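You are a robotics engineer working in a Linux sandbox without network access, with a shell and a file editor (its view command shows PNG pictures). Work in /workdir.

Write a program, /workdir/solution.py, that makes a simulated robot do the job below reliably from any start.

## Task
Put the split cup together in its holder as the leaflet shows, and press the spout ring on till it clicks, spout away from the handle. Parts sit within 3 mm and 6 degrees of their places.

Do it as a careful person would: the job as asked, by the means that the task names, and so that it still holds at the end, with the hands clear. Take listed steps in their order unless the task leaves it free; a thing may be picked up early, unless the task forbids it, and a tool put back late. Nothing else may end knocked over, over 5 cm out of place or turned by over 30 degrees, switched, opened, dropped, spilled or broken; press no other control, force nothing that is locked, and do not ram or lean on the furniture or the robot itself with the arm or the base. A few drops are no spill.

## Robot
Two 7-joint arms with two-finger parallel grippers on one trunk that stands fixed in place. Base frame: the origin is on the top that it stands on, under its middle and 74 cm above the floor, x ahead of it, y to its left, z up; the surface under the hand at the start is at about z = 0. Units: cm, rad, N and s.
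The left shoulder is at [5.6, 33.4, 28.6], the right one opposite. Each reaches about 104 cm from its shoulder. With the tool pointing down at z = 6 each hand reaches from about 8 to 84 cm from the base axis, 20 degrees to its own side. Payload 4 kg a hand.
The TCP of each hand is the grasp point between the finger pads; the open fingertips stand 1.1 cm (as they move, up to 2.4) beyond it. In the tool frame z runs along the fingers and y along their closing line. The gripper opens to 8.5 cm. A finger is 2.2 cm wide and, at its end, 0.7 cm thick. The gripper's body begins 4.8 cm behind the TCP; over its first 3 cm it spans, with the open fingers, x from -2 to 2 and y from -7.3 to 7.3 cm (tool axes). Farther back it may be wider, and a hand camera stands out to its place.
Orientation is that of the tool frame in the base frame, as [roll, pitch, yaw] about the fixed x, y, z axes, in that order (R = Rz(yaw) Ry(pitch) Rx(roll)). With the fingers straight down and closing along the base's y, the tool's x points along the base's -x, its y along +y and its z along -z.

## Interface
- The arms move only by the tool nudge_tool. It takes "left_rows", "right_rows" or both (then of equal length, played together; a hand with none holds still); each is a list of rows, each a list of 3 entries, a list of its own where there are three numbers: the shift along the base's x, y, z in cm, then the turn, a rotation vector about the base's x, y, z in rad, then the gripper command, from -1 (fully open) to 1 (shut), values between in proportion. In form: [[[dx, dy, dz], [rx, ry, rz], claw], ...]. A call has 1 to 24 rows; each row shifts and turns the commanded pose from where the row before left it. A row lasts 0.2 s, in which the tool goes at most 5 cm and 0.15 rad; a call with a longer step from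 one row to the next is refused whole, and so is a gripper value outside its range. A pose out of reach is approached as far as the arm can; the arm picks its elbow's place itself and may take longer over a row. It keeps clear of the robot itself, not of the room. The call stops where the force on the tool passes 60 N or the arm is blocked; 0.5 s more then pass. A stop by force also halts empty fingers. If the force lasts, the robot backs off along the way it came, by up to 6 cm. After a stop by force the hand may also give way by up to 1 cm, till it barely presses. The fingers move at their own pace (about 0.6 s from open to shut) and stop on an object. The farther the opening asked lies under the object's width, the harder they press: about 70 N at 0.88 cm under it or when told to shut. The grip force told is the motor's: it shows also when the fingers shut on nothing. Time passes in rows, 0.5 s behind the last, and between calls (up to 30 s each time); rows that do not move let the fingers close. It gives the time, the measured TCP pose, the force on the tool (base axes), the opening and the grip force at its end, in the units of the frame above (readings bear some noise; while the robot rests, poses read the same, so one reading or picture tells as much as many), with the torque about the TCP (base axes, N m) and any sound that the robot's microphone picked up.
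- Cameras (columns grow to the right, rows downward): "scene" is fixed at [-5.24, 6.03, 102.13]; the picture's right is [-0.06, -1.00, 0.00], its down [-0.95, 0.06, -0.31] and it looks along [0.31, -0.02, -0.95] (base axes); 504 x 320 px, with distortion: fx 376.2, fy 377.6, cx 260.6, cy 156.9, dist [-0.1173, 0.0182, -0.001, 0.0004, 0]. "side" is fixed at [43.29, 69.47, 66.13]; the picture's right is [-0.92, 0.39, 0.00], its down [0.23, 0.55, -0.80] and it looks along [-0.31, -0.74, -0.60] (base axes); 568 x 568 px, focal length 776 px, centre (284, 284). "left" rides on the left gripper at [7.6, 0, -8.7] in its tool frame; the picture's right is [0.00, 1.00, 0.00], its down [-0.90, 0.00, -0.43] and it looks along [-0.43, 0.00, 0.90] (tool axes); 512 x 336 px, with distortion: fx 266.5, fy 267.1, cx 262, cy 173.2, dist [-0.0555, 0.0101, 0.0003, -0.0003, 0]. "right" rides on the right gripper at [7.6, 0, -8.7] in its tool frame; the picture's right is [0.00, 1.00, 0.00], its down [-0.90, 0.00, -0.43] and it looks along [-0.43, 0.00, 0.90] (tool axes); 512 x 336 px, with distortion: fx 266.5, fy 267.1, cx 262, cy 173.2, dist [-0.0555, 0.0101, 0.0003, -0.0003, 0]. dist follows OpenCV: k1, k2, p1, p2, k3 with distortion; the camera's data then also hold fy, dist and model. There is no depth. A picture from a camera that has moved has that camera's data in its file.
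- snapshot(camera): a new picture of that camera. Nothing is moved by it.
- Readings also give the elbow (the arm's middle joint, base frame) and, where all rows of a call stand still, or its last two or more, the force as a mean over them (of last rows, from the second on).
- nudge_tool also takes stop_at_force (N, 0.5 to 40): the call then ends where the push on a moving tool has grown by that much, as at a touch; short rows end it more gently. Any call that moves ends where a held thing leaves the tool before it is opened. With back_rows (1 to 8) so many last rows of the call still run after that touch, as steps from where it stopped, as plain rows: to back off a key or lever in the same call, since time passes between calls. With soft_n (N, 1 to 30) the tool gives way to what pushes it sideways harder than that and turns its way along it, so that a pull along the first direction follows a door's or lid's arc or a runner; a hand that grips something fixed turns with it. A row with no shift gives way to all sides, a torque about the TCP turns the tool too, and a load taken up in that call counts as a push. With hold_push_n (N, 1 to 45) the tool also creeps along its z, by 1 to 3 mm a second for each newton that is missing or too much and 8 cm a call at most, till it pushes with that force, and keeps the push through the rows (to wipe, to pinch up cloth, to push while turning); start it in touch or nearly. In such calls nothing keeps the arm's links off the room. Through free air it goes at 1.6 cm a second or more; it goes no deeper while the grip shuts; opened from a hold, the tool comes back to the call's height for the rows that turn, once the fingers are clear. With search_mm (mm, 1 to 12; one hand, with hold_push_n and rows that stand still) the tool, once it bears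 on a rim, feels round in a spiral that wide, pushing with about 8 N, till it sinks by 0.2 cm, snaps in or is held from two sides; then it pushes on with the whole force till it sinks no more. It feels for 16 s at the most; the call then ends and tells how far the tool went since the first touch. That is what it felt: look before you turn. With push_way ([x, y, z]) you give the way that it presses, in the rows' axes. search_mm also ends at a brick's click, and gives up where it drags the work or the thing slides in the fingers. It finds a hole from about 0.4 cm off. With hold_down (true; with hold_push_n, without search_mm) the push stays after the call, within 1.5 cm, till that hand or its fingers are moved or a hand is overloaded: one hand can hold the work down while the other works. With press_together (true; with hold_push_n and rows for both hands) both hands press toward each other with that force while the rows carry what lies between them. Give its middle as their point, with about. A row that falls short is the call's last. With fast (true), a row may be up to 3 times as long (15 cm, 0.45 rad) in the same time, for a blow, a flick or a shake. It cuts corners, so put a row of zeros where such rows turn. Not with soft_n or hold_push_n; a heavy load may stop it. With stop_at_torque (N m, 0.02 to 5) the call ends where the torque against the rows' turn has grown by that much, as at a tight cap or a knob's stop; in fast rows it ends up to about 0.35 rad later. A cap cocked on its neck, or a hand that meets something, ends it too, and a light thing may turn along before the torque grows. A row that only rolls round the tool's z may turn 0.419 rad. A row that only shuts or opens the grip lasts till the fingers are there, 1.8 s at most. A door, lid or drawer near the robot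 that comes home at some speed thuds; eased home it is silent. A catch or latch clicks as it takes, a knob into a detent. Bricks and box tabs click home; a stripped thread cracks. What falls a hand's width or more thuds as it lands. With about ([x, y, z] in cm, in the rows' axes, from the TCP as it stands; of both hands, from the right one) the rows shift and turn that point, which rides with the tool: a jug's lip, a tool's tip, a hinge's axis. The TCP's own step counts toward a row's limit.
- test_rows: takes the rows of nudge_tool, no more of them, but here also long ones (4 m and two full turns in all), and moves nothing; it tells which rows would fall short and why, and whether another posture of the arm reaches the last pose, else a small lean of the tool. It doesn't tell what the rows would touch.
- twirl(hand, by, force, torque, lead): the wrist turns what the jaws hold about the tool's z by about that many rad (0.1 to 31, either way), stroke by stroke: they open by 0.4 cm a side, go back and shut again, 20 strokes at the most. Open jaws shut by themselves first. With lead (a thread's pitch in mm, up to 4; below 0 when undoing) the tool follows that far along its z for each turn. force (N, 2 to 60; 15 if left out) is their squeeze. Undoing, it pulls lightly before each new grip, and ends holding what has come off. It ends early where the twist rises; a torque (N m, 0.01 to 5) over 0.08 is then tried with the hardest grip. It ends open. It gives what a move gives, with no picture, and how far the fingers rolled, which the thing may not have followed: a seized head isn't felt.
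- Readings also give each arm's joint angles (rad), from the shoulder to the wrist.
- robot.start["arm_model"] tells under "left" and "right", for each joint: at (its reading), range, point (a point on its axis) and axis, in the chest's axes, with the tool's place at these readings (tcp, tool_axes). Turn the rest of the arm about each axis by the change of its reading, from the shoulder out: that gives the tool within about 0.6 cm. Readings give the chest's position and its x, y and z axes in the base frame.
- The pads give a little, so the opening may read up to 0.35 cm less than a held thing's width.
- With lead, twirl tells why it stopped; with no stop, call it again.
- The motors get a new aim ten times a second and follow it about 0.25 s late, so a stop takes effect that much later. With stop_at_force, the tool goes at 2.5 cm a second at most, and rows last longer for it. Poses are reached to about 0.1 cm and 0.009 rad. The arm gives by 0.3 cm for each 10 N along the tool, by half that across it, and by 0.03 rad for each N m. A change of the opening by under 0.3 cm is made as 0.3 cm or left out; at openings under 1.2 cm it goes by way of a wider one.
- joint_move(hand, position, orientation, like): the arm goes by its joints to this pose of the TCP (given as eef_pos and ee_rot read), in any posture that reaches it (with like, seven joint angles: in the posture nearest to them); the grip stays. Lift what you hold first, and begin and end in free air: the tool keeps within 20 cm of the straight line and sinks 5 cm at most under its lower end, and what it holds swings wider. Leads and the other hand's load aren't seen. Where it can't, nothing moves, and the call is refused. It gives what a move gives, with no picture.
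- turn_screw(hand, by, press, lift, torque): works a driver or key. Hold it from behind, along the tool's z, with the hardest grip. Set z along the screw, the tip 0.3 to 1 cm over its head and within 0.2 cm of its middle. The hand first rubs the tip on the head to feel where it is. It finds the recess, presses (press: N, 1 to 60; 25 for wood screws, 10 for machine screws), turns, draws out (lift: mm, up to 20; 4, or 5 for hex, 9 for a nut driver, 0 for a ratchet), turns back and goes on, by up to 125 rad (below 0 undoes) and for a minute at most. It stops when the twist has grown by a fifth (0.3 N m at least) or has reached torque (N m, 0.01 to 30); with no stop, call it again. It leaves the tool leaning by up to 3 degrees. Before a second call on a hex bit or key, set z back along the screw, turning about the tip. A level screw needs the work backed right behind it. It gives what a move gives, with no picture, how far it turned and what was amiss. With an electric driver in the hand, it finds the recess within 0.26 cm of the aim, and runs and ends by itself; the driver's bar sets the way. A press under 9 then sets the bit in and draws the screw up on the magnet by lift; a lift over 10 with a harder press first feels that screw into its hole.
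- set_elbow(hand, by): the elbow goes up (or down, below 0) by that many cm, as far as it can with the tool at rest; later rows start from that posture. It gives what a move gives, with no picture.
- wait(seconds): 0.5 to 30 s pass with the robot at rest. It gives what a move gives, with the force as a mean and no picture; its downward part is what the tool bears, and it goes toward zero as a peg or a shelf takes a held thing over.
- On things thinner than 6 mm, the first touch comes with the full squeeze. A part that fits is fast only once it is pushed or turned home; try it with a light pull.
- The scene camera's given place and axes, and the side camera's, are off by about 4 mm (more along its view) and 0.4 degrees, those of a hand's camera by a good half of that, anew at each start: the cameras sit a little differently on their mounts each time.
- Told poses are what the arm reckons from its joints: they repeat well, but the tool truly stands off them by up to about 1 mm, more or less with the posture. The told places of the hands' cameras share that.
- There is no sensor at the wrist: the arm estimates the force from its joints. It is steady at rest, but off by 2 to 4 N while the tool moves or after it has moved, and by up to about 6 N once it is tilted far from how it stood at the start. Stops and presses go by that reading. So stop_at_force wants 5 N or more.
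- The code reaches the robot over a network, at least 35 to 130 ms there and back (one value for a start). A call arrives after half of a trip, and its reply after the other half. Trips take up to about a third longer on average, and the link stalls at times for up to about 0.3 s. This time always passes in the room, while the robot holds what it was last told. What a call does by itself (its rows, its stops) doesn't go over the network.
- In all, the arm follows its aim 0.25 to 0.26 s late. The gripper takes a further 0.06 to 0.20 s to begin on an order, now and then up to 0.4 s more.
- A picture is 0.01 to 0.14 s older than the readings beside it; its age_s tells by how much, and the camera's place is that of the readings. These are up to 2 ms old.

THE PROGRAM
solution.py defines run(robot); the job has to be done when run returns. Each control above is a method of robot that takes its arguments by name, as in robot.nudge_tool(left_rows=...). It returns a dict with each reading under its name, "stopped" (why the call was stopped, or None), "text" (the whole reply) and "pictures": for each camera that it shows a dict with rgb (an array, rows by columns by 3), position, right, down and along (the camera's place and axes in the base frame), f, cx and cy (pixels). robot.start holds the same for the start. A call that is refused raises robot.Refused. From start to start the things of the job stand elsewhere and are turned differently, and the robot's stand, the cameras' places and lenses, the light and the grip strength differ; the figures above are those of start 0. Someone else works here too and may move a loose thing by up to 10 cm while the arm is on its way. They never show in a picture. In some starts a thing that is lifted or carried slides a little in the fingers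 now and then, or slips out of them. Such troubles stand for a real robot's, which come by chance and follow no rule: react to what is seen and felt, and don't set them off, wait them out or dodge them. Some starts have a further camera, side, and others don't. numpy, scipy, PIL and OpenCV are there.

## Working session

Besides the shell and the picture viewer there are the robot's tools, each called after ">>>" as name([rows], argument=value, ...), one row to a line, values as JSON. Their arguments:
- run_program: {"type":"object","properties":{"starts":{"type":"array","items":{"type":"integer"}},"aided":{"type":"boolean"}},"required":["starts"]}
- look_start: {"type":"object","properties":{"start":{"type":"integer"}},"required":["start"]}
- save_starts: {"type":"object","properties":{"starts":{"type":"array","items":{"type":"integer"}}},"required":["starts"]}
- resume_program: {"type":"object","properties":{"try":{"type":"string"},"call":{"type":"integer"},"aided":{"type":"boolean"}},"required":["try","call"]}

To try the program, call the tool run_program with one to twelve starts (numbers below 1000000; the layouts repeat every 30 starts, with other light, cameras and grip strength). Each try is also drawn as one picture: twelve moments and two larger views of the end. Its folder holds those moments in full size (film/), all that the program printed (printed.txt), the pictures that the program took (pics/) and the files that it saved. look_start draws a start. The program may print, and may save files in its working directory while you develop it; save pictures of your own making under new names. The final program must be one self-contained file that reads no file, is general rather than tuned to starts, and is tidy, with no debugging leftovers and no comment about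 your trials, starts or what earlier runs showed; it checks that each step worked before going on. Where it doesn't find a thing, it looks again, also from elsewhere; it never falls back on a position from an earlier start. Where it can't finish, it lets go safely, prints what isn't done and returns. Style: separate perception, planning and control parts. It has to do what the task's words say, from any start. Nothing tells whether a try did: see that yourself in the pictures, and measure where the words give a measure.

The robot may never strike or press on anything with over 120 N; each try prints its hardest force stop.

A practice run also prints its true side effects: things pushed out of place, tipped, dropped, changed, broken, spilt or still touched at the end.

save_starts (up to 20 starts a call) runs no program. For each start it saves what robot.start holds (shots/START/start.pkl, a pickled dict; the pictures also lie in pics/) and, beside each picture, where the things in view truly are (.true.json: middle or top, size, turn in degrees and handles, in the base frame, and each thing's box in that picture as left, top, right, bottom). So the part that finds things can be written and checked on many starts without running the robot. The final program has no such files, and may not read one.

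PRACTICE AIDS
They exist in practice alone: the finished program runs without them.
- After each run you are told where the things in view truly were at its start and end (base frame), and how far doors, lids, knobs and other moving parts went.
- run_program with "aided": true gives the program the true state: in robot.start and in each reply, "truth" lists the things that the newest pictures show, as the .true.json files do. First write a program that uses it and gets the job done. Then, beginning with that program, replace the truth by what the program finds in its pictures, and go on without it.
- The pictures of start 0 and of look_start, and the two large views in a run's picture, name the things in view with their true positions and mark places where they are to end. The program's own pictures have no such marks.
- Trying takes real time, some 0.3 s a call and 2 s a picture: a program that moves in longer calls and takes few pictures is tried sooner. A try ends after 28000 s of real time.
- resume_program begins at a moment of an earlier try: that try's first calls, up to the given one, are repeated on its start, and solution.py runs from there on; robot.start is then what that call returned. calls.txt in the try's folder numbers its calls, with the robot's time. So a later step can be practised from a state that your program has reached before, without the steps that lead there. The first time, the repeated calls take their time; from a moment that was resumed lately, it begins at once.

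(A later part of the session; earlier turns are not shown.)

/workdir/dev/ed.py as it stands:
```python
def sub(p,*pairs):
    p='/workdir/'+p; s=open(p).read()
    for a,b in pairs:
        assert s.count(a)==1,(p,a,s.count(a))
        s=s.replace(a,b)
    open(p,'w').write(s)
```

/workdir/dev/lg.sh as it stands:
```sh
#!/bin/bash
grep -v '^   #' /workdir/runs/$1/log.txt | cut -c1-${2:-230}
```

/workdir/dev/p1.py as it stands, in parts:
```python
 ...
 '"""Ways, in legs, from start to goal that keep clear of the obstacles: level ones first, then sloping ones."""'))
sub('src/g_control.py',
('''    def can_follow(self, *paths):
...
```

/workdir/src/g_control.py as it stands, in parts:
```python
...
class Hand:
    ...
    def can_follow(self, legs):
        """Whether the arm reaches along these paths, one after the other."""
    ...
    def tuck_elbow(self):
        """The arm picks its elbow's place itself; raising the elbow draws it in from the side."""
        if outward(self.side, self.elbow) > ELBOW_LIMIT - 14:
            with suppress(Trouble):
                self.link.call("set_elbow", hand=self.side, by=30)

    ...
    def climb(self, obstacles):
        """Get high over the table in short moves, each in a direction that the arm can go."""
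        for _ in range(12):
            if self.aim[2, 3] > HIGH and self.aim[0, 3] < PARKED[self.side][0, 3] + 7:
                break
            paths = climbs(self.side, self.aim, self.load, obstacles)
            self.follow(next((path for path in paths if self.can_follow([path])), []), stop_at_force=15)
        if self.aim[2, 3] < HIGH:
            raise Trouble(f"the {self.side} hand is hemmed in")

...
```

```bash
cd /workdir; f(){ sed -n "$2p" runs/$1/log.txt | sed -E -e 's/ F\[[^]]*\] T\[[^]]*\] w[0-9.]+//' -e 's/ g-?[0-9.]+ //' | cut -c1-200; echo; }; n=$(grep -n "e\[4, -59, 62" runs/031_start140/log.txt | cut -d: -f1); f 031_start140 $((n-8)),$((n+5)); n=$(grep -n "e\[9, -63, 58" runs/031_start200/log.txt | cut -d: -f1); f 031_start200 $((n-12)),$((n+4))
```

```text
   #504 t917.0 right SETELBOW -> [52.06, -23.98, 23.3] [3.138, 0.0, 2.646] q[0.1, 0.4, -0.2, 1.5, 0.1, 1.2, 2.4] e[24, -32, 66] ['right hand out of reach, approached as far as the arm can: row 1']
   #505 t920.6 right n15 d[ -6.26 -19.78   0.  ] -> [45.77, -43.82, 23.28] [3.138, -0.002, 0.724] q[-0.0, 0.3, 0.3, 1.7, -0.1, 1.1, 1.1] e[19, -34, 68] 
   #506 t922.8 right n8 d[-1.67 -5.28  0.  ] -> [44.1, -49.04, 23.26] [3.133, 0.395, 0.209] q[0.0, 0.6, 0.4, 1.4, -0.0, 1.5, 0.6] e[30, -33, 63] 
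   #507 t924.1 right n3 d[  0.     0.   -10.84] -> [44.06, -49.09, 12.37] [3.138, 0.401, 0.216] q[0.0, 0.7, 0.4, 1.6, -0.1, 1.2, 0.6] e[34, -34, 60] 
   #509 t926.3 right n7 d[0.21 1.23 6.3 ] -> [44.27, -47.87, 18.82] [3.14, 0.002, 0.089] q[-0.1, 0.4, 0.4, 1.8, -0.2, 1.0, 0.6] e[22, -34, 68] 
   #510 t929.8 right n15 d[ 3.18 18.49  0.  ] -> [47.42, -29.33, 18.76] [3.136, -0.004, -1.817] q[0.7, 0.5, 0.9, 1.8, -0.4, 1.1, -1.5] e[22, -21, 66] 
   #511 t932.0 right n8 d[0.85 4.93 0.  ] -> [48.29, -24.51, 18.72] [3.138, 0.4, -2.328] q[0.7, 0.3, 0.9, 2.1, -0.9, 0.8, -1.6] e[18, -25, 68] 
   #513 t934.5 right n9 d[-22.15 -21.57   0.08] -> [26.12, -46.03, 18.83] [-3.14, -0.393, -2.121] q[1.0, 0.2, 1.3, 2.3, 0.2, 0.9, -1.9] e[13, -25, 69] 
   #515 t938.3 right n14 d[ 4.56  2.09 19.17] -> [30.75, -44.02, 37.92] [3.136, -0.185, -1.0] q[1.5, -0.7, 0.8, 1.8, 0.7, 1.8, -1.6] e[4, -59, 62] 
   #516 t941.4 right SETELBOW -> [30.7, -44.0, 38.02] [3.136, -0.186, -1.003] q[0.3, -0.2, 0.4, 1.8, 0.2, 1.4, -0.9] e[-4, -36, 69] ['right hand out of reach, approached as far as the arm can: row 1']
   #517 t943.6 right n8 d[4.06 1.86 0.  ] -> [34.82, -42.2, 38.0] [3.138, -0.002, -0.007] q[0.4, -0.1, 0.7, 1.7, 0.0, 1.5, 0.3] e[4, -34, 71] 
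   #518 t946.2 right JOINTMOVE -> [34.98, -42.02, 38.04] [3.138, -0.003, -0.002] q[-0.1, -0.0, 0.2, 1.7, 0.0, 1.5, 0.3] e[5, -33, 71] []
   #520 t949.3 right n12 d[  3.96  13.32 -14.89] -> [38.95, -28.61, 23.06] [-3.14, 0.403, 0.792] q[0.2, 0.4, -0.1, 1.7, 0.2, 1.4, 0.4] e[22, -30, 67] 
   #522 t952.1 right n11 d[-12.01  25.89  -2.16] -> [26.92, -2.71, 21.01] [-3.136, -0.395, 1.594] q[0.3, 0.1, -0.4, 2.2, -0.4, 0.6, 1.2] e[11, -32, 70] 

   #22 t44.7 right n5 d[ 1.82 -0.26 -3.45] -> [47.85, -27.11, 18.3] [-3.138, -0.806, 1.041] q[-1.0, 0.6, -0.7, 2.2, -0.9, 0.6, 2.1] e[18, -51, 65] 
   #23 t46.2 right SETELBOW -> [47.86, -27.1, 18.28] [-3.138, -0.803, 1.038] q[-0.7, 0.5, -0.4, 2.2, -1.1, 0.7, 2.3] e[20, -46, 66] ['right hand out of reach, approached as far as the arm can: row 1']
   #25 t47.4 right n2 d[0.14 2.87 1.47] -> [47.99, -24.21, 19.84] [-3.135, -0.804, 0.913] q[-0.7, 0.4, -0.6, 2.3, -1.2, 0.6, 2.3] e[17, -44, 68] 
   #26 t48.7 right SETELBOW -> [47.99, -24.23, 19.81] [-3.135, -0.806, 0.913] q[-0.6, 0.4, -0.3, 2.3, -1.3, 0.7, 2.3] e[18, -41, 68] ['right hand out of reach, approached as far as the arm can: row 1'
   #27 t50.2 right n2 d[1.28 5.77 0.  ] -> [49.32, -18.48, 19.75] [-3.135, -0.803, 0.665] q[-0.2, 0.3, -0.3, 2.4, -2.1, 0.4, 2.6] e[18, -36, 69] 
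   #28 t53.9 right n5 d[-0.32 14.32  0.  ] -> [49.03, -4.26, 19.78] [-3.136, -0.802, 0.028] q[1.7, 0.6, 1.1, 2.1, -3.1, -0.1, 2.2] e[4, -8, 62] 
PARKFAIL True
   #30 t58.5 right n8 d[0. 0. 8.]{'stop_at_force': 15} -> [48.99, -4.14, 27.76] [-3.136, -0.805, 0.026] q[1.8, 0.4, 1.2, 2.0, -2.7, -0.3, 2.0] e[3, -16, 67] 
   #32 t62.4 right n8 d[0. 0. 8.]{'stop_at_force': 15} -> [48.94, -4.18, 35.73] [-3.136, -0.803, 0.028] q[1.9, 0.2, 1.2, 1.9, -2.6, -0.6, 2.0] e[4, -23, 69] 
   #34 t66.2 right n8 d[ 0. -8.  0.]{'stop_at_force': 15} -> [48.97, -12.16, 35.75] [-3.135, -0.803, 0.026] q[2.1, -0.1, 1.3, 2.0, -2.2, -0.7, 1.8] e[8, -34, 71] 
   #36 t70.1 right n8 d[-5.66 -5.66  0.  ]{'stop_at_force': 15} -> [43.35, -17.87, 35.8] [-3.136, -0.805, 0.026] q[1.9, -0.4, 0.8, 2.2, -2.0, -1.1, 1.5] e[12, -47, 68] 
   #38 t74.0 right n8 d[ 0. -8.  0.]{'stop_at_force': 15} -> [43.26, -25.84, 35.8] [-3.136, -0.805, 0.026] q[1.8, -0.6, 0.7, 2.3, -1.9, -1.2, 1.7] e[12, -56, 63] 
   #40 t77.8 right n8 d[-5.66 -5.66  0.  ]{'stop_at_force': 15} -> [37.66, -31.52, 35.78] [-3.134, -0.804, 0.026] q[1.7, -0.8, 0.4, 2.4, -2.0, -1.4, 1.7] e[9, -63, 58] 
   #41 t87.1 right JOINTMOVE -> [35.02, -42.01, 37.99] [-3.138, 0.002, -0.002] q[-0.1, -0.0, 0.2, 1.7, 0.0, 1.5, 0.3] e[5, -33, 71] []
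   #43 t89.6 right n9 d[-14.56  26.98   0.  ] -> [20.34, -15.01, 38.03] [3.138, 0.797, -0.63] q[0.1, 0.1, -0.0, 1.8, -0.5, 1.8, -0.7] e[9, -33, 70] 
   #44 t91.2 right n4 d[  0.    0.  -14.2] -> [20.36, -15.0, 23.76] [-3.139, 0.801, -0.628] q[0.1, 0.3, -0.0, 2.1, -0.5, 1.4, -0.5] e[18, -32, 69] 
   #46 t94.5 right n13 d[14.54 -0.   14.21] -> [35.04, -15.01, 38.01] [3.133, -0.002, 0.003] q[0.4, 0.1, -0.2, 1.5, 0.0, 1.5, -0.6] e[9, -33, 70] 
```

```bash
cd /workdir; cat > /tmp/p2.py <<'E'
from ed import sub
sub('src/g_control.py',
('''if self.can_follow([path])), []), stop_at_force=15)
''','''if self.can_follow([path])), []), stop_at_force=15)
            self.tuck_elbow()
'''))
E
PYTHONPATH=dev python3 /tmp/p2.py; dev/build.sh dev/e8.py
```

```text
2172 solution.py
```

>>> run_program(starts=[140,143,164,170,172,174,181,183], aided=true)

```text
start 140: the program ran to its end; ended at 2400 s after 958 calls; force stops 0; side effects: none; picture: runs/032_start140/film.png
truly, at the start (base frame, cm): medium divider middle [26.3, 24.0, 5.4], turned -173.0 degrees; narrow divider middle [19.9, 23.2, 5.4], turned -173.0 degrees; wide divider middle [29.4, 24.4, 5.4], turned -173.0 degrees; medium divider middle [32.6, 24.8, 5.4], turned -173.0 degrees; narrow divider middle [23.1, 23.6, 5.4], turned -173.0 degrees; cup handle middle [13.1, 10.9, 2.4], turned -58.0 degrees; spout ring middle [32.3, -5.7, 1.2], turned -96.0 degrees; cup leaflet middle [55.6, 15.2, 13.3], turned -90.0 degrees; split cup middle [25.0, 9.4, 4.6], turned -180.0 degrees; divider rack middle [26.3, 24.0, 1.3], turned -83.0 degrees
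truly, at the end (base frame, cm): medium divider middle [26.3, 24.0, 5.4], turned -173.0 degrees; narrow divider middle [19.9, 23.2, 5.4], turned -173.0 degrees; wide divider middle [24.7, 9.4, 8.2], turned -177.0 degrees; medium divider middle [32.6, 24.8, 5.4], turned -173.0 degrees; narrow divider middle [23.1, 23.6, 5.4], turned -173.0 degrees; cup handle middle [13.1, 10.9, 2.4], turned -58.0 degrees; spout ring middle [32.3, -5.7, 1.2], turned -96.0 degrees; divider rack middle [26.3, 24.0, 1.3], turned -83.0 degrees; cup leaflet middle [55.6, 15.2, 13.3], turned -90.0 degrees
Trouble: DROPPED.
Trouble: no yellow divider is in sight.
Trouble: no yellow divider is in sight.
Trouble: no yellow divider is in sight.
Trouble: no yellow divider is in sight.
Trouble: no yellow divider is in sight.
Trouble: no yellow divider is in sight.
Trouble: no yellow divider is in sight.
Stopped: 8 attempts failed.
Not in place: yellow divider, pink divider, pink divider, blue divider, blue divider, handle, spout ring.

start 143: the program ran to its end; ended at 1554 s after 864 calls; force stops 0; side effects: pressed on wall wide with the arm or base; picture: runs/032_start143/film.png
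truly, at the start (base frame, cm): medium divider middle [29.6, 23.4, 5.4], turned -180.0 degrees; narrow divider middle [23.2, 23.3, 5.4], turned -180.0 degrees; wide divider middle [32.8, 23.4, 5.4], turned -180.0 degrees; medium divider middle [36.0, 23.4, 5.4], turned -180.0 degrees; narrow divider middle [26.4, 23.4, 5.4], turned -180.0 degrees; cup handle middle [8.4, -16.0, 2.4], turned -72.0 degrees; spout ring middle [29.5, -21.0, 1.2], turned -149.0 degrees; cup leaflet middle [51.7, -0.1, 13.3], turned -95.0 degrees; split cup middle [25.0, 4.4, 4.6], turned -180.0 degrees; divider rack middle [29.6, 23.4, 1.3], turned -90.0 degrees
truly, at the end (base frame, cm): medium divider middle [23.6, 5.0, 5.8], turned -180.0 degrees; narrow divider middle [28.0, 5.1, 5.8], turned -180.0 degrees; wide divider middle [25.1, 5.0, 5.8], turned -180.0 degrees; medium divider middle [26.6, 5.1, 5.8], turned 0.0 degrees; narrow divider middle [22.1, 5.0, 5.8], turned -180.0 degrees; cup handle middle [25.1, -2.3, 5.2], turned -180.0 degrees; spout ring middle [25.0, 5.8, 9.0], turned 180.0 degrees; divider rack middle [29.6, 23.4, 1.3], turned -90.0 degrees
Trouble: DROPPED.
Trouble: DROPPED.
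Trouble: the right hand was stopped: stopped in row 4 (right hand): the arm was blocked (upper arm on something outside); the commanded pose is now the measured one.
Trouble: the blue divider slipped out of the fingers.
Trouble: the right hand was stopped: stopped in row 2 (right hand): the arm was blocked (upper arm on something outside); the commanded pose is now the measured one.
Trouble: no hand can take the blue divider.
Trouble: no hand can take the blue divider.
Trouble: the handle slipped out of the fingers.
Trouble: the handle slipped out of the fingers.
The cup is assembled.

start 164: the program ran to its end; ended at 970 s after 553 calls; force stops 0; side effects: none; picture: runs/032_start164/film.png
truly, at the start (base frame, cm): medium divider middle [28.3, 12.3, 5.4], turned 151.0 degrees; narrow divider middle [22.7, 15.5, 5.4], turned 151.0 degrees; wide divider middle [31.1, 10.8, 5.4], turned 151.0 degrees; medium divider middle [33.9, 9.2, 5.4], turned 151.0 degrees; narrow divider middle [25.5, 13.9, 5.4], turned 151.0 degrees; cup handle middle [46.4, -14.2, 2.4], turned 34.0 degrees; spout ring middle [16.0, -12.0, 1.2], turned -179.0 degrees; split cup middle [35.0, -5.6, 4.6], turned -180.0 degrees; cup leaflet middle [64.7, -5.2, 13.3], turned -87.0 degrees; divider rack middle [28.3, 12.3, 1.3], turned -119.0 degrees
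truly, at the end (base frame, cm): medium divider middle [33.5, -5.0, 5.8], turned 180.0 degrees; narrow divider middle [38.0, -4.9, 5.8], turned 179.0 degrees; wide divider middle [35.0, -5.0, 5.8], turned 180.0 degrees; medium divider middle [36.5, -5.0, 5.8], turned 180.0 degrees; narrow divider middle [32.0, -5.0, 5.8], turned 0.0 degrees; cup handle middle [35.0, -12.2, 5.2], turned 180.0 degrees; spout ring middle [35.0, -4.1, 9.0], turned -180.0 degrees
Trouble: DROPPED.
Trouble: DROPPED.
Trouble: DROPPED.
Trouble: the handle slipped out of the fingers.
The cup is assembled.

start 170: the program ran to its end; ended at 871 s after 519 calls; force stops 0; side effects: none; picture: runs/032_start170/film.png
truly, at the start (base frame, cm): medium divider middle [26.3, 24.0, 5.4], turned -173.0 degrees; narrow divider middle [19.9, 23.2, 5.4], turned -173.0 degrees; wide divider middle [29.4, 24.4, 5.4], turned -173.0 degrees; medium divider middle [32.6, 24.8, 5.4], turned -173.0 degrees; narrow divider middle [23.1, 23.6, 5.4], turned -173.0 degrees; cup handle middle [13.1, 10.9, 2.4], turned -58.0 degrees; spout ring middle [32.3, -5.7, 1.2], turned -96.0 degrees; split cup middle [25.0, 9.4, 4.6], turned -180.0 degrees; cup leaflet middle [55.6, 15.2, 13.3], turned -90.0 degrees; divider rack middle [26.3, 24.0, 1.3], turned -83.0 degrees
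truly, at the end (base frame, cm): medium divider middle [23.5, 10.0, 5.8], turned 179.0 degrees; narrow divider middle [22.0, 10.0, 5.8], turned 179.0 degrees; wide divider middle [25.0, 10.0, 5.8], turned 179.0 degrees; medium divider middle [26.5, 10.0, 5.8], turned 179.0 degrees; narrow divider middle [28.0, 10.0, 5.8], turned 179.0 degrees; cup handle middle [24.9, 2.7, 5.2], turned -2.0 degrees; spout ring middle [25.1, 10.8, 9.0], turned -180.0 degrees; divider rack middle [26.2, 24.0, 1.3], turned -83.0 degrees; cup leaflet middle [55.6, 15.2, 13.3], turned -90.0 degrees
Trouble: DROPPED.
Trouble: DROPPED.
Trouble: DROPPED.
Trouble: DROPPED.
The cup is assembled.

start 172: the program ran to its end; ended at 1238 s after 731 calls; force stops 0; side effects: none; picture: runs/032_start172/film.png
truly, at the start (base frame, cm): medium divider middle [25.7, 19.7, 5.4], turned -148.0 degrees; narrow divider middle [20.2, 16.3, 5.4], turned -148.0 degrees; wide divider middle [28.4, 21.3, 5.4], turned -148.0 degrees; medium divider middle [31.1, 23.0, 5.4], turned -148.0 degrees; narrow divider middle [23.0, 18.0, 5.4], turned -148.0 degrees; cup handle middle [44.0, 6.6, 2.4], turned -82.0 degrees; spout ring middle [35.3, -18.9, 1.2], turned -34.0 degrees; split cup middle [30.0, -0.6, 4.6], turned -180.0 degrees; cup leaflet middle [59.0, -4.9, 13.3], turned -88.0 degrees; divider rack middle [25.7, 19.7, 1.3], turned -58.0 degrees
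truly, at the end (base frame, cm): medium divider middle [28.5, 0.0, 5.8], turned -180.0 degrees; narrow divider middle [33.0, 0.0, 5.8], turned -180.0 degrees; wide divider middle [30.0, 0.0, 5.8], turned 1.0 degrees; medium divider middle [31.5, 0.1, 5.8], turned -180.0 degrees; narrow divider middle [27.0, 0.0, 5.8], turned -180.0 degrees; cup handle middle [30.0, -7.3, 5.2], turned 0.0 degrees; spout ring middle [30.0, 0.8, 9.0], turned 180.0 degrees; divider rack middle [25.7, 19.7, 1.3], turned -58.0 degrees
Trouble: DROPPED.
Trouble: the yellow divider is not seen in the fingers.
Trouble: the yellow divider does not enter.
Trouble: the left hand has no way to [29.1  0.1 21.7].
Trouble: DROPPED.
The cup is assembled.

start 174: the program ran to its end; ended at 1113 s after 654 calls; force stops 0; side effects: none; picture: runs/032_start174/film.png
truly, at the start (base frame, cm): medium divider middle [24.0, 13.6, 5.4], turned 151.0 degrees; narrow divider middle [18.4, 16.7, 5.4], turned 151.0 degrees; wide divider middle [26.8, 12.0, 5.4], turned 151.0 degrees; medium divider middle [29.6, 10.5, 5.4], turned 151.0 degrees; narrow divider middle [21.2, 15.1, 5.4], turned 151.0 degrees; cup handle middle [42.5, 0.1, 2.4], turned -121.0 degrees; spout ring middle [38.7, -25.5, 1.2], turned 85.0 degrees; split cup middle [30.0, -5.6, 4.6], turned -180.0 degrees; cup leaflet middle [59.9, 0.3, 13.3], turned -89.0 degrees; divider rack middle [24.0, 13.6, 1.3], turned -119.0 degrees
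truly, at the end (base frame, cm): medium divider middle [31.5, -5.0, 5.8], turned -180.0 degrees; narrow divider middle [27.0, -5.1, 5.8], turned 0.0 degrees; wide divider middle [30.0, -5.0, 5.8], turned -180.0 degrees; medium divider middle [28.5, -5.0, 5.8], turned -180.0 degrees; narrow divider middle [33.0, -5.0, 5.8], turned 0.0 degrees; cup handle middle [30.0, -12.3, 5.2], turned 179.0 degrees; spout ring middle [30.0, -4.2, 9.0], turned 180.0 degrees
Trouble: DROPPED.
Trouble: DROPPED.
Trouble: DROPPED.
Trouble: DROPPED.
The cup is assembled.

start 181: the program ran to its end; ended at 944 s after 556 calls; force stops 0; side effects: none; picture: runs/032_start181/film.png
truly, at the start (base frame, cm): medium divider middle [30.9, 25.7, 5.4], turned 154.0 degrees; narrow divider middle [25.1, 28.5, 5.4], turned 154.0 degrees; wide divider middle [33.7, 24.2, 5.4], turned 154.0 degrees; medium divider middle [36.6, 22.8, 5.4], turned 154.0 degrees; narrow divider middle [28.0, 27.1, 5.4], turned 154.0 degrees; cup handle middle [31.2, -5.1, 2.4], turned -61.0 degrees; spout ring middle [16.9, -22.3, 1.2], turned -10.0 degrees; split cup middle [35.0, 4.4, 4.6], turned -180.0 degrees; cup leaflet middle [59.9, -5.9, 13.3], turned -78.0 degrees; divider rack middle [30.9, 25.7, 1.3], turned -116.0 degrees
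truly, at the end (base frame, cm): medium divider middle [33.4, 5.0, 5.8], turned -179.0 degrees; narrow divider middle [38.0, 5.0, 5.8], turned -179.0 degrees; wide divider middle [34.9, 5.1, 5.8], turned -179.0 degrees; medium divider middle [36.5, 5.0, 5.8], turned 1.0 degrees; narrow divider middle [32.0, 4.9, 5.8], turned -179.0 degrees; cup handle middle [35.1, -2.3, 5.2], turned -179.0 degrees; spout ring middle [35.0, 5.8, 9.0], turned 180.0 degrees; divider rack middle [30.8, 25.7, 1.3], turned -116.0 degrees
Trouble: DROPPED.
Trouble: DROPPED.
Trouble: DROPPED.
The cup is assembled.

start 183: the program ran to its end; ended at 901 s after 520 calls; force stops 0; side effects: none; picture: runs/032_start183/film.png
truly, at the start (base frame, cm): medium divider middle [44.1, 18.9, 5.4], turned -178.0 degrees; narrow divider middle [37.7, 18.7, 5.4], turned -178.0 degrees; wide divider middle [47.3, 19.0, 5.4], turned -178.0 degrees; medium divider middle [50.5, 19.1, 5.4], turned -178.0 degrees; narrow divider middle [40.9, 18.8, 5.4], turned -178.0 degrees; cup handle middle [28.9, 11.6, 2.4], turned 164.0 degrees; spout ring middle [22.8, -19.0, 1.2], turned -96.0 degrees; cup leaflet middle [60.3, -14.6, 13.3], turned -86.0 degrees; split cup middle [35.0, -5.6, 4.6], turned -180.0 degrees; divider rack middle [44.1, 18.9, 1.3], turned -88.0 degrees
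truly, at the end (base frame, cm): medium divider middle [36.5, -5.1, 5.8], turned -179.0 degrees; narrow divider middle [38.0, -5.0, 5.8], turned -179.0 degrees; wide divider middle [35.0, -5.1, 5.8], turned -179.0 degrees; medium divider middle [33.5, -5.1, 5.8], turned -179.0 degrees; narrow divider middle [32.0, -5.2, 5.8], turned -179.0 degrees; cup handle middle [35.0, -12.4, 5.2], turned -179.0 degrees; spout ring middle [35.0, -4.3, 9.0], turned -180.0 degrees; divider rack middle [44.1, 18.9, 1.3], turned -88.0 degrees
Trouble: DROPPED.
Trouble: DROPPED.
Trouble: DROPPED.
The cup is assembled.
```

```bash
cd /workdir; f(){ sed -n "$2p" runs/$1/log.txt | sed -E -e 's/ T\[[^]]*\] w[0-9.]+//' -e 's/ g-?[0-9.]+ //' | cut -c1-260; echo; }; for n in $(grep -n "TROUBLE the right hand was stopped" runs/032_start143/log.txt | cut -d: -f1); do f 032_start143 $((n-16)),$((n+4)); done; dev/lg.sh 032_start140 | head -60
```

```text
   #316 t552.1 right n21 d[-5.63  0.    4.  ] -> [34.98, -26.56, 37.99] [-3.14, -0.003, 0.0] F[2.4, -0.1, -0.3] q[-0.6, -0.0, -0.8, 1.6, -0.0, 1.5, -0.2] e[4, -32, 71] 
   #317 t555.0 right JOINTMOVE -> [35.0, -42.05, 38.0] [-3.14, -0.004, 0.003] q[-0.8, -0.0, -0.5, 1.6, -0.0, 1.5, 0.3] e[5, -33, 71] []
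PLAN right 4.98 blue divider [  50.47  -27.85    0.09  100.71   41.93 -100.7 ] grip 2.4 4.2 1.1 tilt 0.7 0.87 to [22.   5.   5.7]
   #320 t557.0 right n1 d[0. 0. 0.] -> [35.0, -42.02, 38.02] [-3.14, -0.004, 0.003] F[1.5, -0.5, 0.0] q[-0.8, -0.0, -0.5, 1.6, -0.0, 1.5, 0.3] e[5, -33, 71] 
   #322 t559.6 right n9 d[4.08 2.73 0.  ] -> [39.07, -39.37, 38.02] [-3.14, -0.698, 0.782] F[1.3, -0.6, -2.4] q[-0.8, -0.1, 0.0, 1.9, -0.7, 1.4, 1.8] e[4, -32, 71] 
   #323 t561.1 right n4 d[  0.     0.   -15.64] -> [39.0, -39.3, 22.31] [-3.138, -0.699, 0.78] F[1.7, -0.1, -2.2] q[-0.8, 0.2, 0.0, 2.3, -0.9, 1.0, 2.2] e[11, -39, 70] 
   #324 t562.1 right n2 d[ 0.    0.   -7.82] -> [38.97, -39.28, 14.48] [-3.138, -0.7, 0.782] F[2.0, -0.9, -2.9] q[-0.9, 0.4, -0.1, 2.4, -1.1, 0.8, 2.6] e[16, -46, 67] 
   #325 t563.0 right SETELBOW -> [38.98, -39.3, 14.49] [-3.138, -0.698, 0.78] q[-0.9, 0.4, -0.1, 2.4, -1.1, 0.8, 2.6] e[16, -46, 67] ['right hand out of reach, approached as far as the arm can: row 1']
   #326 t563.9 right n1 d[ 0.    0.   -3.91] -> [39.02, -39.25, 10.62] [-3.138, -0.7, 0.78] F[1.9, -0.6, -2.2] q[-1.0, 0.5, -0.2, 2.4, -1.2, 0.6, 2.8] e[17, -52, 65] 
   #327 t564.8 right SETELBOW -> [39.01, -39.26, 10.63] [-3.138, -0.698, 0.78] q[-1.0, 0.5, -0.2, 2.4, -1.2, 0.6, 2.8] e[17, -52, 65] ['right hand out of reach, approached as far as the arm can: row 1']
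   #328 snapshot {'camera': 'right'} pic 63
FOLLOW blue divider [0.83] [  50.53  -27.7     0.09  100.59   42.07 -100.58] was [  50.47  -27.85    0.09  100.71   41.93 -100.7 ]
   #329 t569.9 right n7 d[ 3.04  3.09 -4.98]{'stop_at_force': 12} -> [42.1, -36.2, 5.65] [-3.14, -0.698, 0.782] F[2.3, -1.7, -2.9] q[-1.3, 1.0, -0.9, 2.4, -0.7, -0.1, 2.2] e[14, -67, 52] 
   #330 snapshot {'camera': 'right'} pic 64
FOLLOW blue divider [0.8] [  50.51  -27.76    0.07  100.62   42.04 -100.6 ] was [  50.53  -27.7     0.09  100.59   42.07 -100.58]
   #331 t573.0 right n4 d[ 1.55  1.55 -2.69]{'stop_at_force': 12} -> [43.1, -35.72, 4.43] [3.117, -0.689, 0.801] F[2.7, -1.7, -3.0] q[-1.3, 1.1, -1.0, 2.4, -0.8, -0.2, 2.3] e[15, -68, 49] ['the right upper arm leant on something, up to 168 N', 'hardest press o
TROUBLE the right hand was stopped: stopped in row 4 (right hand): the arm was blocked (upper arm on something outside); the commanded pose is now the measured one
   #332 t576.2 right n13 d[ 0.  0. 10.] -> [43.12, -35.75, 14.44] [3.115, -0.688, 0.803] F[2.4, -0.7, -3.6] q[-1.3, 0.6, -0.9, 2.3, -0.9, 0.3, 2.1] e[12, -54, 64] ['the right upper arm leant on something, up to 179 N', 'hardest press of base, trunk or arm so f
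   #333 t577.4 right n1 d[0. 0. 0.] -> [43.05, -35.74, 14.4] [3.117, -0.689, 0.803] F[2.6, -1.0, -3.6] q[-1.3, 0.6, -0.9, 2.3, -0.9, 0.3, 2.1] e[12, -55, 64] ['hardest press of base, trunk or arm so far: 178 N']
   #335 t578.4 right n1 d[0.   0.   3.93] -> [43.08, -35.69, 18.35] [3.115, -0.686, 0.803] F[2.2, -1.1, -2.7] q[-1.3, 0.4, -0.8, 2.3, -0.8, 0.5, 2.0] e[10, -49, 67] ['hardest press of base, trunk or arm so far: 178 N']
   #336 t580.2 right SETELBOW -> [43.08, -35.68, 18.3] [3.117, -0.69, 0.803] q[-0.9, 0.3, -0.3, 2.3, -1.1, 0.7, 2.3] e[13, -43, 69] ['right hand out of reach, approached as far as the arm can: row 1', 'hardest press of base, trunk or arm so far: 178 N', 'stops

   #428 t742.0 right n1 d[0. 0. 0.] -> [40.12, -26.09, 22.03] [3.138, -0.005, 2.539] F[1.2, 0.6, -2.0] q[-0.5, 0.3, -0.8, 1.9, 0.3, 1.0, 2.1] e[16, -39, 69] ['hardest press of base, trunk or arm so far: 178 N']
   #430 t744.0 right n6 d[-0.55 -4.95  0.  ] -> [39.65, -31.08, 22.05] [3.141, -0.269, 1.878] F[0.8, 1.2, -1.9] q[-0.7, 0.3, -0.7, 1.9, -0.0, 1.1, 1.9] e[16, -42, 68] ['hardest press of base, trunk or arm so far: 178 N']
   #431 t745.6 right n5 d[-0.46 -4.13  0.  ] -> [39.23, -35.24, 22.05] [-3.141, -0.487, 1.326] F[2.0, 0.2, -2.3] q[-1.0, 0.3, -0.6, 2.0, -0.4, 1.0, 1.9] e[12, -44, 69] ['hardest press of base, trunk or arm so far: 178 N']
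   #432 t747.0 right n4 d[-0.37 -3.3   0.  ] -> [38.83, -38.52, 22.0] [3.14, -0.663, 0.885] F[1.3, 1.3, -3.3] q[-1.3, 0.2, -0.6, 2.2, -0.7, 0.9, 2.1] e[8, -43, 69] ['hardest press of base, trunk or arm so far: 178 N']
   #433 t748.1 right n2 d[-0.09 -0.83 -3.79] -> [38.69, -39.32, 18.27] [3.141, -0.707, 0.772] F[1.1, 0.8, -3.1] q[-1.3, 0.3, -0.6, 2.3, -0.9, 0.7, 2.3] e[9, -47, 68] ['hardest press of base, trunk or arm so far: 178 N']
   #434 t749.6 right SETELBOW -> [38.69, -39.33, 18.28] [3.14, -0.703, 0.773] q[-1.1, 0.3, -0.3, 2.3, -1.0, 0.8, 2.4] e[11, -44, 69] ['right hand out of reach, approached as far as the arm can: row 1', 'hardest press of base, trunk or arm so far: 178 N', 'stop
   #435 t750.4 right n1 d[ 0.    0.   -3.79] -> [38.68, -39.27, 14.45] [-3.142, -0.705, 0.771] F[1.7, 0.1, -4.2] q[-1.1, 0.4, -0.3, 2.4, -1.1, 0.7, 2.5] e[13, -48, 67] ['hardest press of base, trunk or arm so far: 178 N']
   #436 t751.3 right SETELBOW -> [38.68, -39.28, 14.47] [3.14, -0.703, 0.773] q[-1.1, 0.4, -0.3, 2.4, -1.1, 0.7, 2.5] e[13, -48, 67] ['right hand out of reach, approached as far as the arm can: row 1', 'hardest press of base, trunk or arm so far: 178 N', 'stop
   #437 t752.1 right n1 d[ 0.    0.   -3.79] -> [38.73, -39.34, 10.7] [3.14, -0.705, 0.773] F[1.8, 0.3, -3.3] q[-1.2, 0.6, -0.4, 2.4, -1.2, 0.5, 2.7] e[14, -54, 64] ['hardest press of base, trunk or arm so far: 178 N']
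   #438 t753.4 right SETELBOW -> [38.71, -39.34, 10.68] [3.14, -0.703, 0.773] q[-1.0, 0.5, -0.3, 2.4, -1.3, 0.6, 2.8] e[16, -52, 65] ['right hand out of reach, approached as far as the arm can: row 1', 'hardest press of base, trunk or arm so far: 178 N', 'stop
   #439 snapshot {'camera': 'right'} pic 83
FOLLOW blue divider [0.83] [  50.26  -27.97    0.08  101.16   41.42 -101.15] was [  50.26  -28.13    0.1   101.25   41.31 -101.25]
   #440 t758.5 right n7 d[ 3.02  3.07 -4.99]{'stop_at_force': 12} -> [41.74, -36.23, 5.74] [3.14, -0.703, 0.773] F[0.6, -0.2, -1.9] q[-1.3, 1.0, -1.0, 2.4, -0.9, -0.1, 2.4] e[13, -68, 51] ['hardest press of base, trunk or arm so far: 178 N']
   #441 snapshot {'camera': 'right'} pic 84
FOLLOW blue divider [0.8] [  50.28  -28.01    0.08  101.16   41.42 -101.15] was [  50.26  -27.97    0.08  101.16   41.42 -101.15]
   #442 t761.0 right n4 d[ 1.62  1.55 -2.68]{'stop_at_force': 12} -> [42.25, -36.64, 5.35] [3.108, -0.689, 0.784] F[1.1, 0.0, -2.8] q[-1.3, 1.0, -1.0, 2.4, -0.8, -0.2, 2.3] e[13, -68, 50] ['the right upper arm leant on something, up to 194 N', 'hardest press o
TROUBLE the right hand was stopped: stopped in row 2 (right hand): the arm was blocked (upper arm on something outside); the commanded pose is now the measured one
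   #443 t764.2 right n13 d[ 0.  0. 10.] -> [42.25, -36.59, 15.36] [3.107, -0.687, 0.785] F[1.7, 0.1, -3.9] q[-1.3, 0.5, -0.9, 2.4, -0.9, 0.4, 2.2] e[10, -53, 65] ['the right upper arm leant on something, up to 209 N', 'hardest press of base, trunk or arm so fa
   #444 t765.4 right n1 d[0. 0. 0.] -> [42.25, -36.58, 15.34] [3.107, -0.687, 0.785] F[1.6, 0.2, -3.8] q[-1.3, 0.5, -0.9, 2.4, -0.9, 0.4, 2.2] e[10, -53, 65] ['hardest press of base, trunk or arm so far: 208 N']
   #446 t766.4 right n1 d[0.   0.   3.78] -> [42.23, -36.68, 19.17] [3.105, -0.686, 0.785] F[2.1, -0.8, -4.5] q[-1.3, 0.4, -0.8, 2.3, -0.8, 0.5, 2.0] e[9, -47, 68] ['hardest press of base, trunk or arm so far: 208 N']
   #447 t767.6 right SETELBOW -> [42.21, -36.63, 19.12] [3.108, -0.688, 0.784] q[-1.2, 0.3, -0.7, 2.3, -0.9, 0.6, 2.1] e[10, -45, 69] ['right hand out of reach, approached as far as the arm can: row 1', 'hardest press of base, trunk or arm so far: 208 N', 'sto

LOOKS 4 of 4
LOOKS 3 of 3
CAL left [24.94  9.91 -0.05  0.    0.    0.16] [ 0.1   0.05 -0.44  0.32  0.17  0.06]
LOOKS 3 of 3
CAL right [25.    9.97 -0.05  0.    0.   -0.08] [-0.16  0.04 -0.09  0.11  0.02  0.01]
SPOUT 7.16 at 0.0 here 7.16
SCENE [('yellow divider', array([29.38, 24.36,  7.2 ])), ('pink divider', array([32.61, 24.74,  7.04])), ('pink divider', array([26.25, 23.9 ,  6.65])), ('blue divider', array([19.86, 23.06,  7.67])), ('blue divider', array([23.01
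PLAN left 0.16 yellow divider [29.38 24.36  0.55 -0.14  0.23  7.2 ] grip 2.4 4.2 0.0 tilt 0.2 0.2 to [25.  10.   5.7]
FOLLOW yellow divider [0.82] [29.36 24.29  0.53 -0.19  0.72  7.41] was [29.38 24.36  0.55 -0.14  0.23  7.2 ]
FOLLOW yellow divider [0.78] [29.26 24.27  0.5  -0.14  1.5   7.33] was [29.36 24.29  0.53 -0.19  0.72  7.41]
WILLDROP 19
GRIP [ 0.06 -0.   -0.02 -0.06  0.07 -0.06] 2.41 [-0.9  3.1  1.3]
TROUBLE DROPPED
LOOKS 4 of 4
SPOUT 3.33 at 0.0 here 3.33
TRACES yellow divider [[22.3, 12.4, 2.0], [23.9, 3.6, 2.0]] [25.41  9.88 32.65]
LOOKS 3 of 3
ATGOAL 0.03 [-0.06  0.    0.   -0.   -0.04 -1.02]
FALLEN yellow divider [-20, 0, -45, 0, -7, -62, -29, -52]
FOUND yellow divider 0.03 [24.94  9.97  0.96 -0.   -0.04 -1.1 ] askew
LOOKS 3 of 3
ATGOAL 0.03 [-0.07  0.    0.   -0.   -0.05 -1.03]
FALLEN yellow divider [-30, 0, -10, -25, -63, -26, -98, -46]
FOUND yellow divider 0.03 [24.93  9.97  0.96 -0.   -0.05 -1.11] askew
LOOKS 3 of 3
ATGOAL 0.03 [-0.06  0.    0.   -0.   -0.04 -1.01]
FALLEN yellow divider [-4, -42, -21, -9, -59, -70, -13, -12]
FOUND yellow divider 0.03 [24.94  9.97  0.96 -0.   -0.04 -1.1 ] askew
SCENE [('yellow divider', None), ('pink divider', array([32.57, 24.74,  7.36])), ('pink divider', array([26.16, 23.9 ,  7.59])), ('blue divider', array([19.82, 23.08,  7.1 ])), ('blue divider', array([22.94, 23.51,  7.24])), ('han
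LOOKS 5 of 5
SPOUT 6.72 at 0.0 here 6.72
TRACES yellow divider [[20.2, 10.6, 2.0], [26.3, 17.7, 2.0], [24.9, 4.4, 2.0]] [25.41  9.88 32.65]
LOOKS 3 of 3
ATGOAL 0.1 [-0.22  0.01  0.02 -0.01 -0.15 -2.44]
FALLEN yellow divider [-7, -13, -18, 0, -60, 0, -4, -10]
FOUND yellow divider 0.1 [24.78  9.98  0.97 -0.01 -0.15 -2.52] askew
LOOKS 3 of 3
ATGOAL 0.06 [-0.07 -0.    0.    0.   -0.05 -0.78]
FALLEN yellow divider [-62, -17, -52, -5, -101, -448, -72, -72]
FOUND yellow divider 0.06 [24.93  9.97  0.96  0.   -0.05 -0.86] askew
LOOKS 3 of 3
ATGOAL 0.06 [-0.09  0.    0.   -0.   -0.06 -0.91]
FALLEN yellow divider [-80, -67, -80, -155, -56, -108, -84, -14]
FOUND yellow divider 0.06 [24.91  9.98  0.96 -0.   -0.06 -1.  ] askew
LOOKS 3 of 3
ATGOAL 0.06 [-0.08  0.    0.   -0.01 -0.06 -0.82]
FALLEN yellow divider [-47, -150, -48, -95, -46, -74, -49, -197]
FOUND yellow divider 0.06 [24.92  9.98  0.96 -0.   -0.06 -0.91] askew
SCENE [('yellow divider', None), ('pink divider', array([32.66, 24.71,  7.17])), ('pink divider', array([26.21, 23.89,  7.75])), ('blue divider', array([19.89, 23.05,  7.35])), ('blue divider', array([22.98, 23.44,  7.51])), ('han
TROUBLE no yellow divider is in sight
LOOKS 4 of 4
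SPOUT 3.4 at 0.0 here 3.4
TRACES yellow divider [[23.0, 14.8, 2.0], [23.8, 6.0, 2.0]] [25.41  9.88 32.65]
LOOKS 3 of 3
ATGOAL 0.03 [-0.09  0.    0.01 -0.   -0.06 -1.46]
FALLEN yellow divider [-18, -35, -24, -19, -16, -10, -8, 0]
FOUND yellow divider 0.03 [24.91  9.97  0.96 -0.   -0.06 -1.54] askew
LOOKS 3 of 3
ATGOAL 0.03 [-0.09  0.    0.01 -0.   -0.06 -1.45]
FALLEN yellow divider [-13, -18, -30, -6, -52, -2, -76, 0]
```

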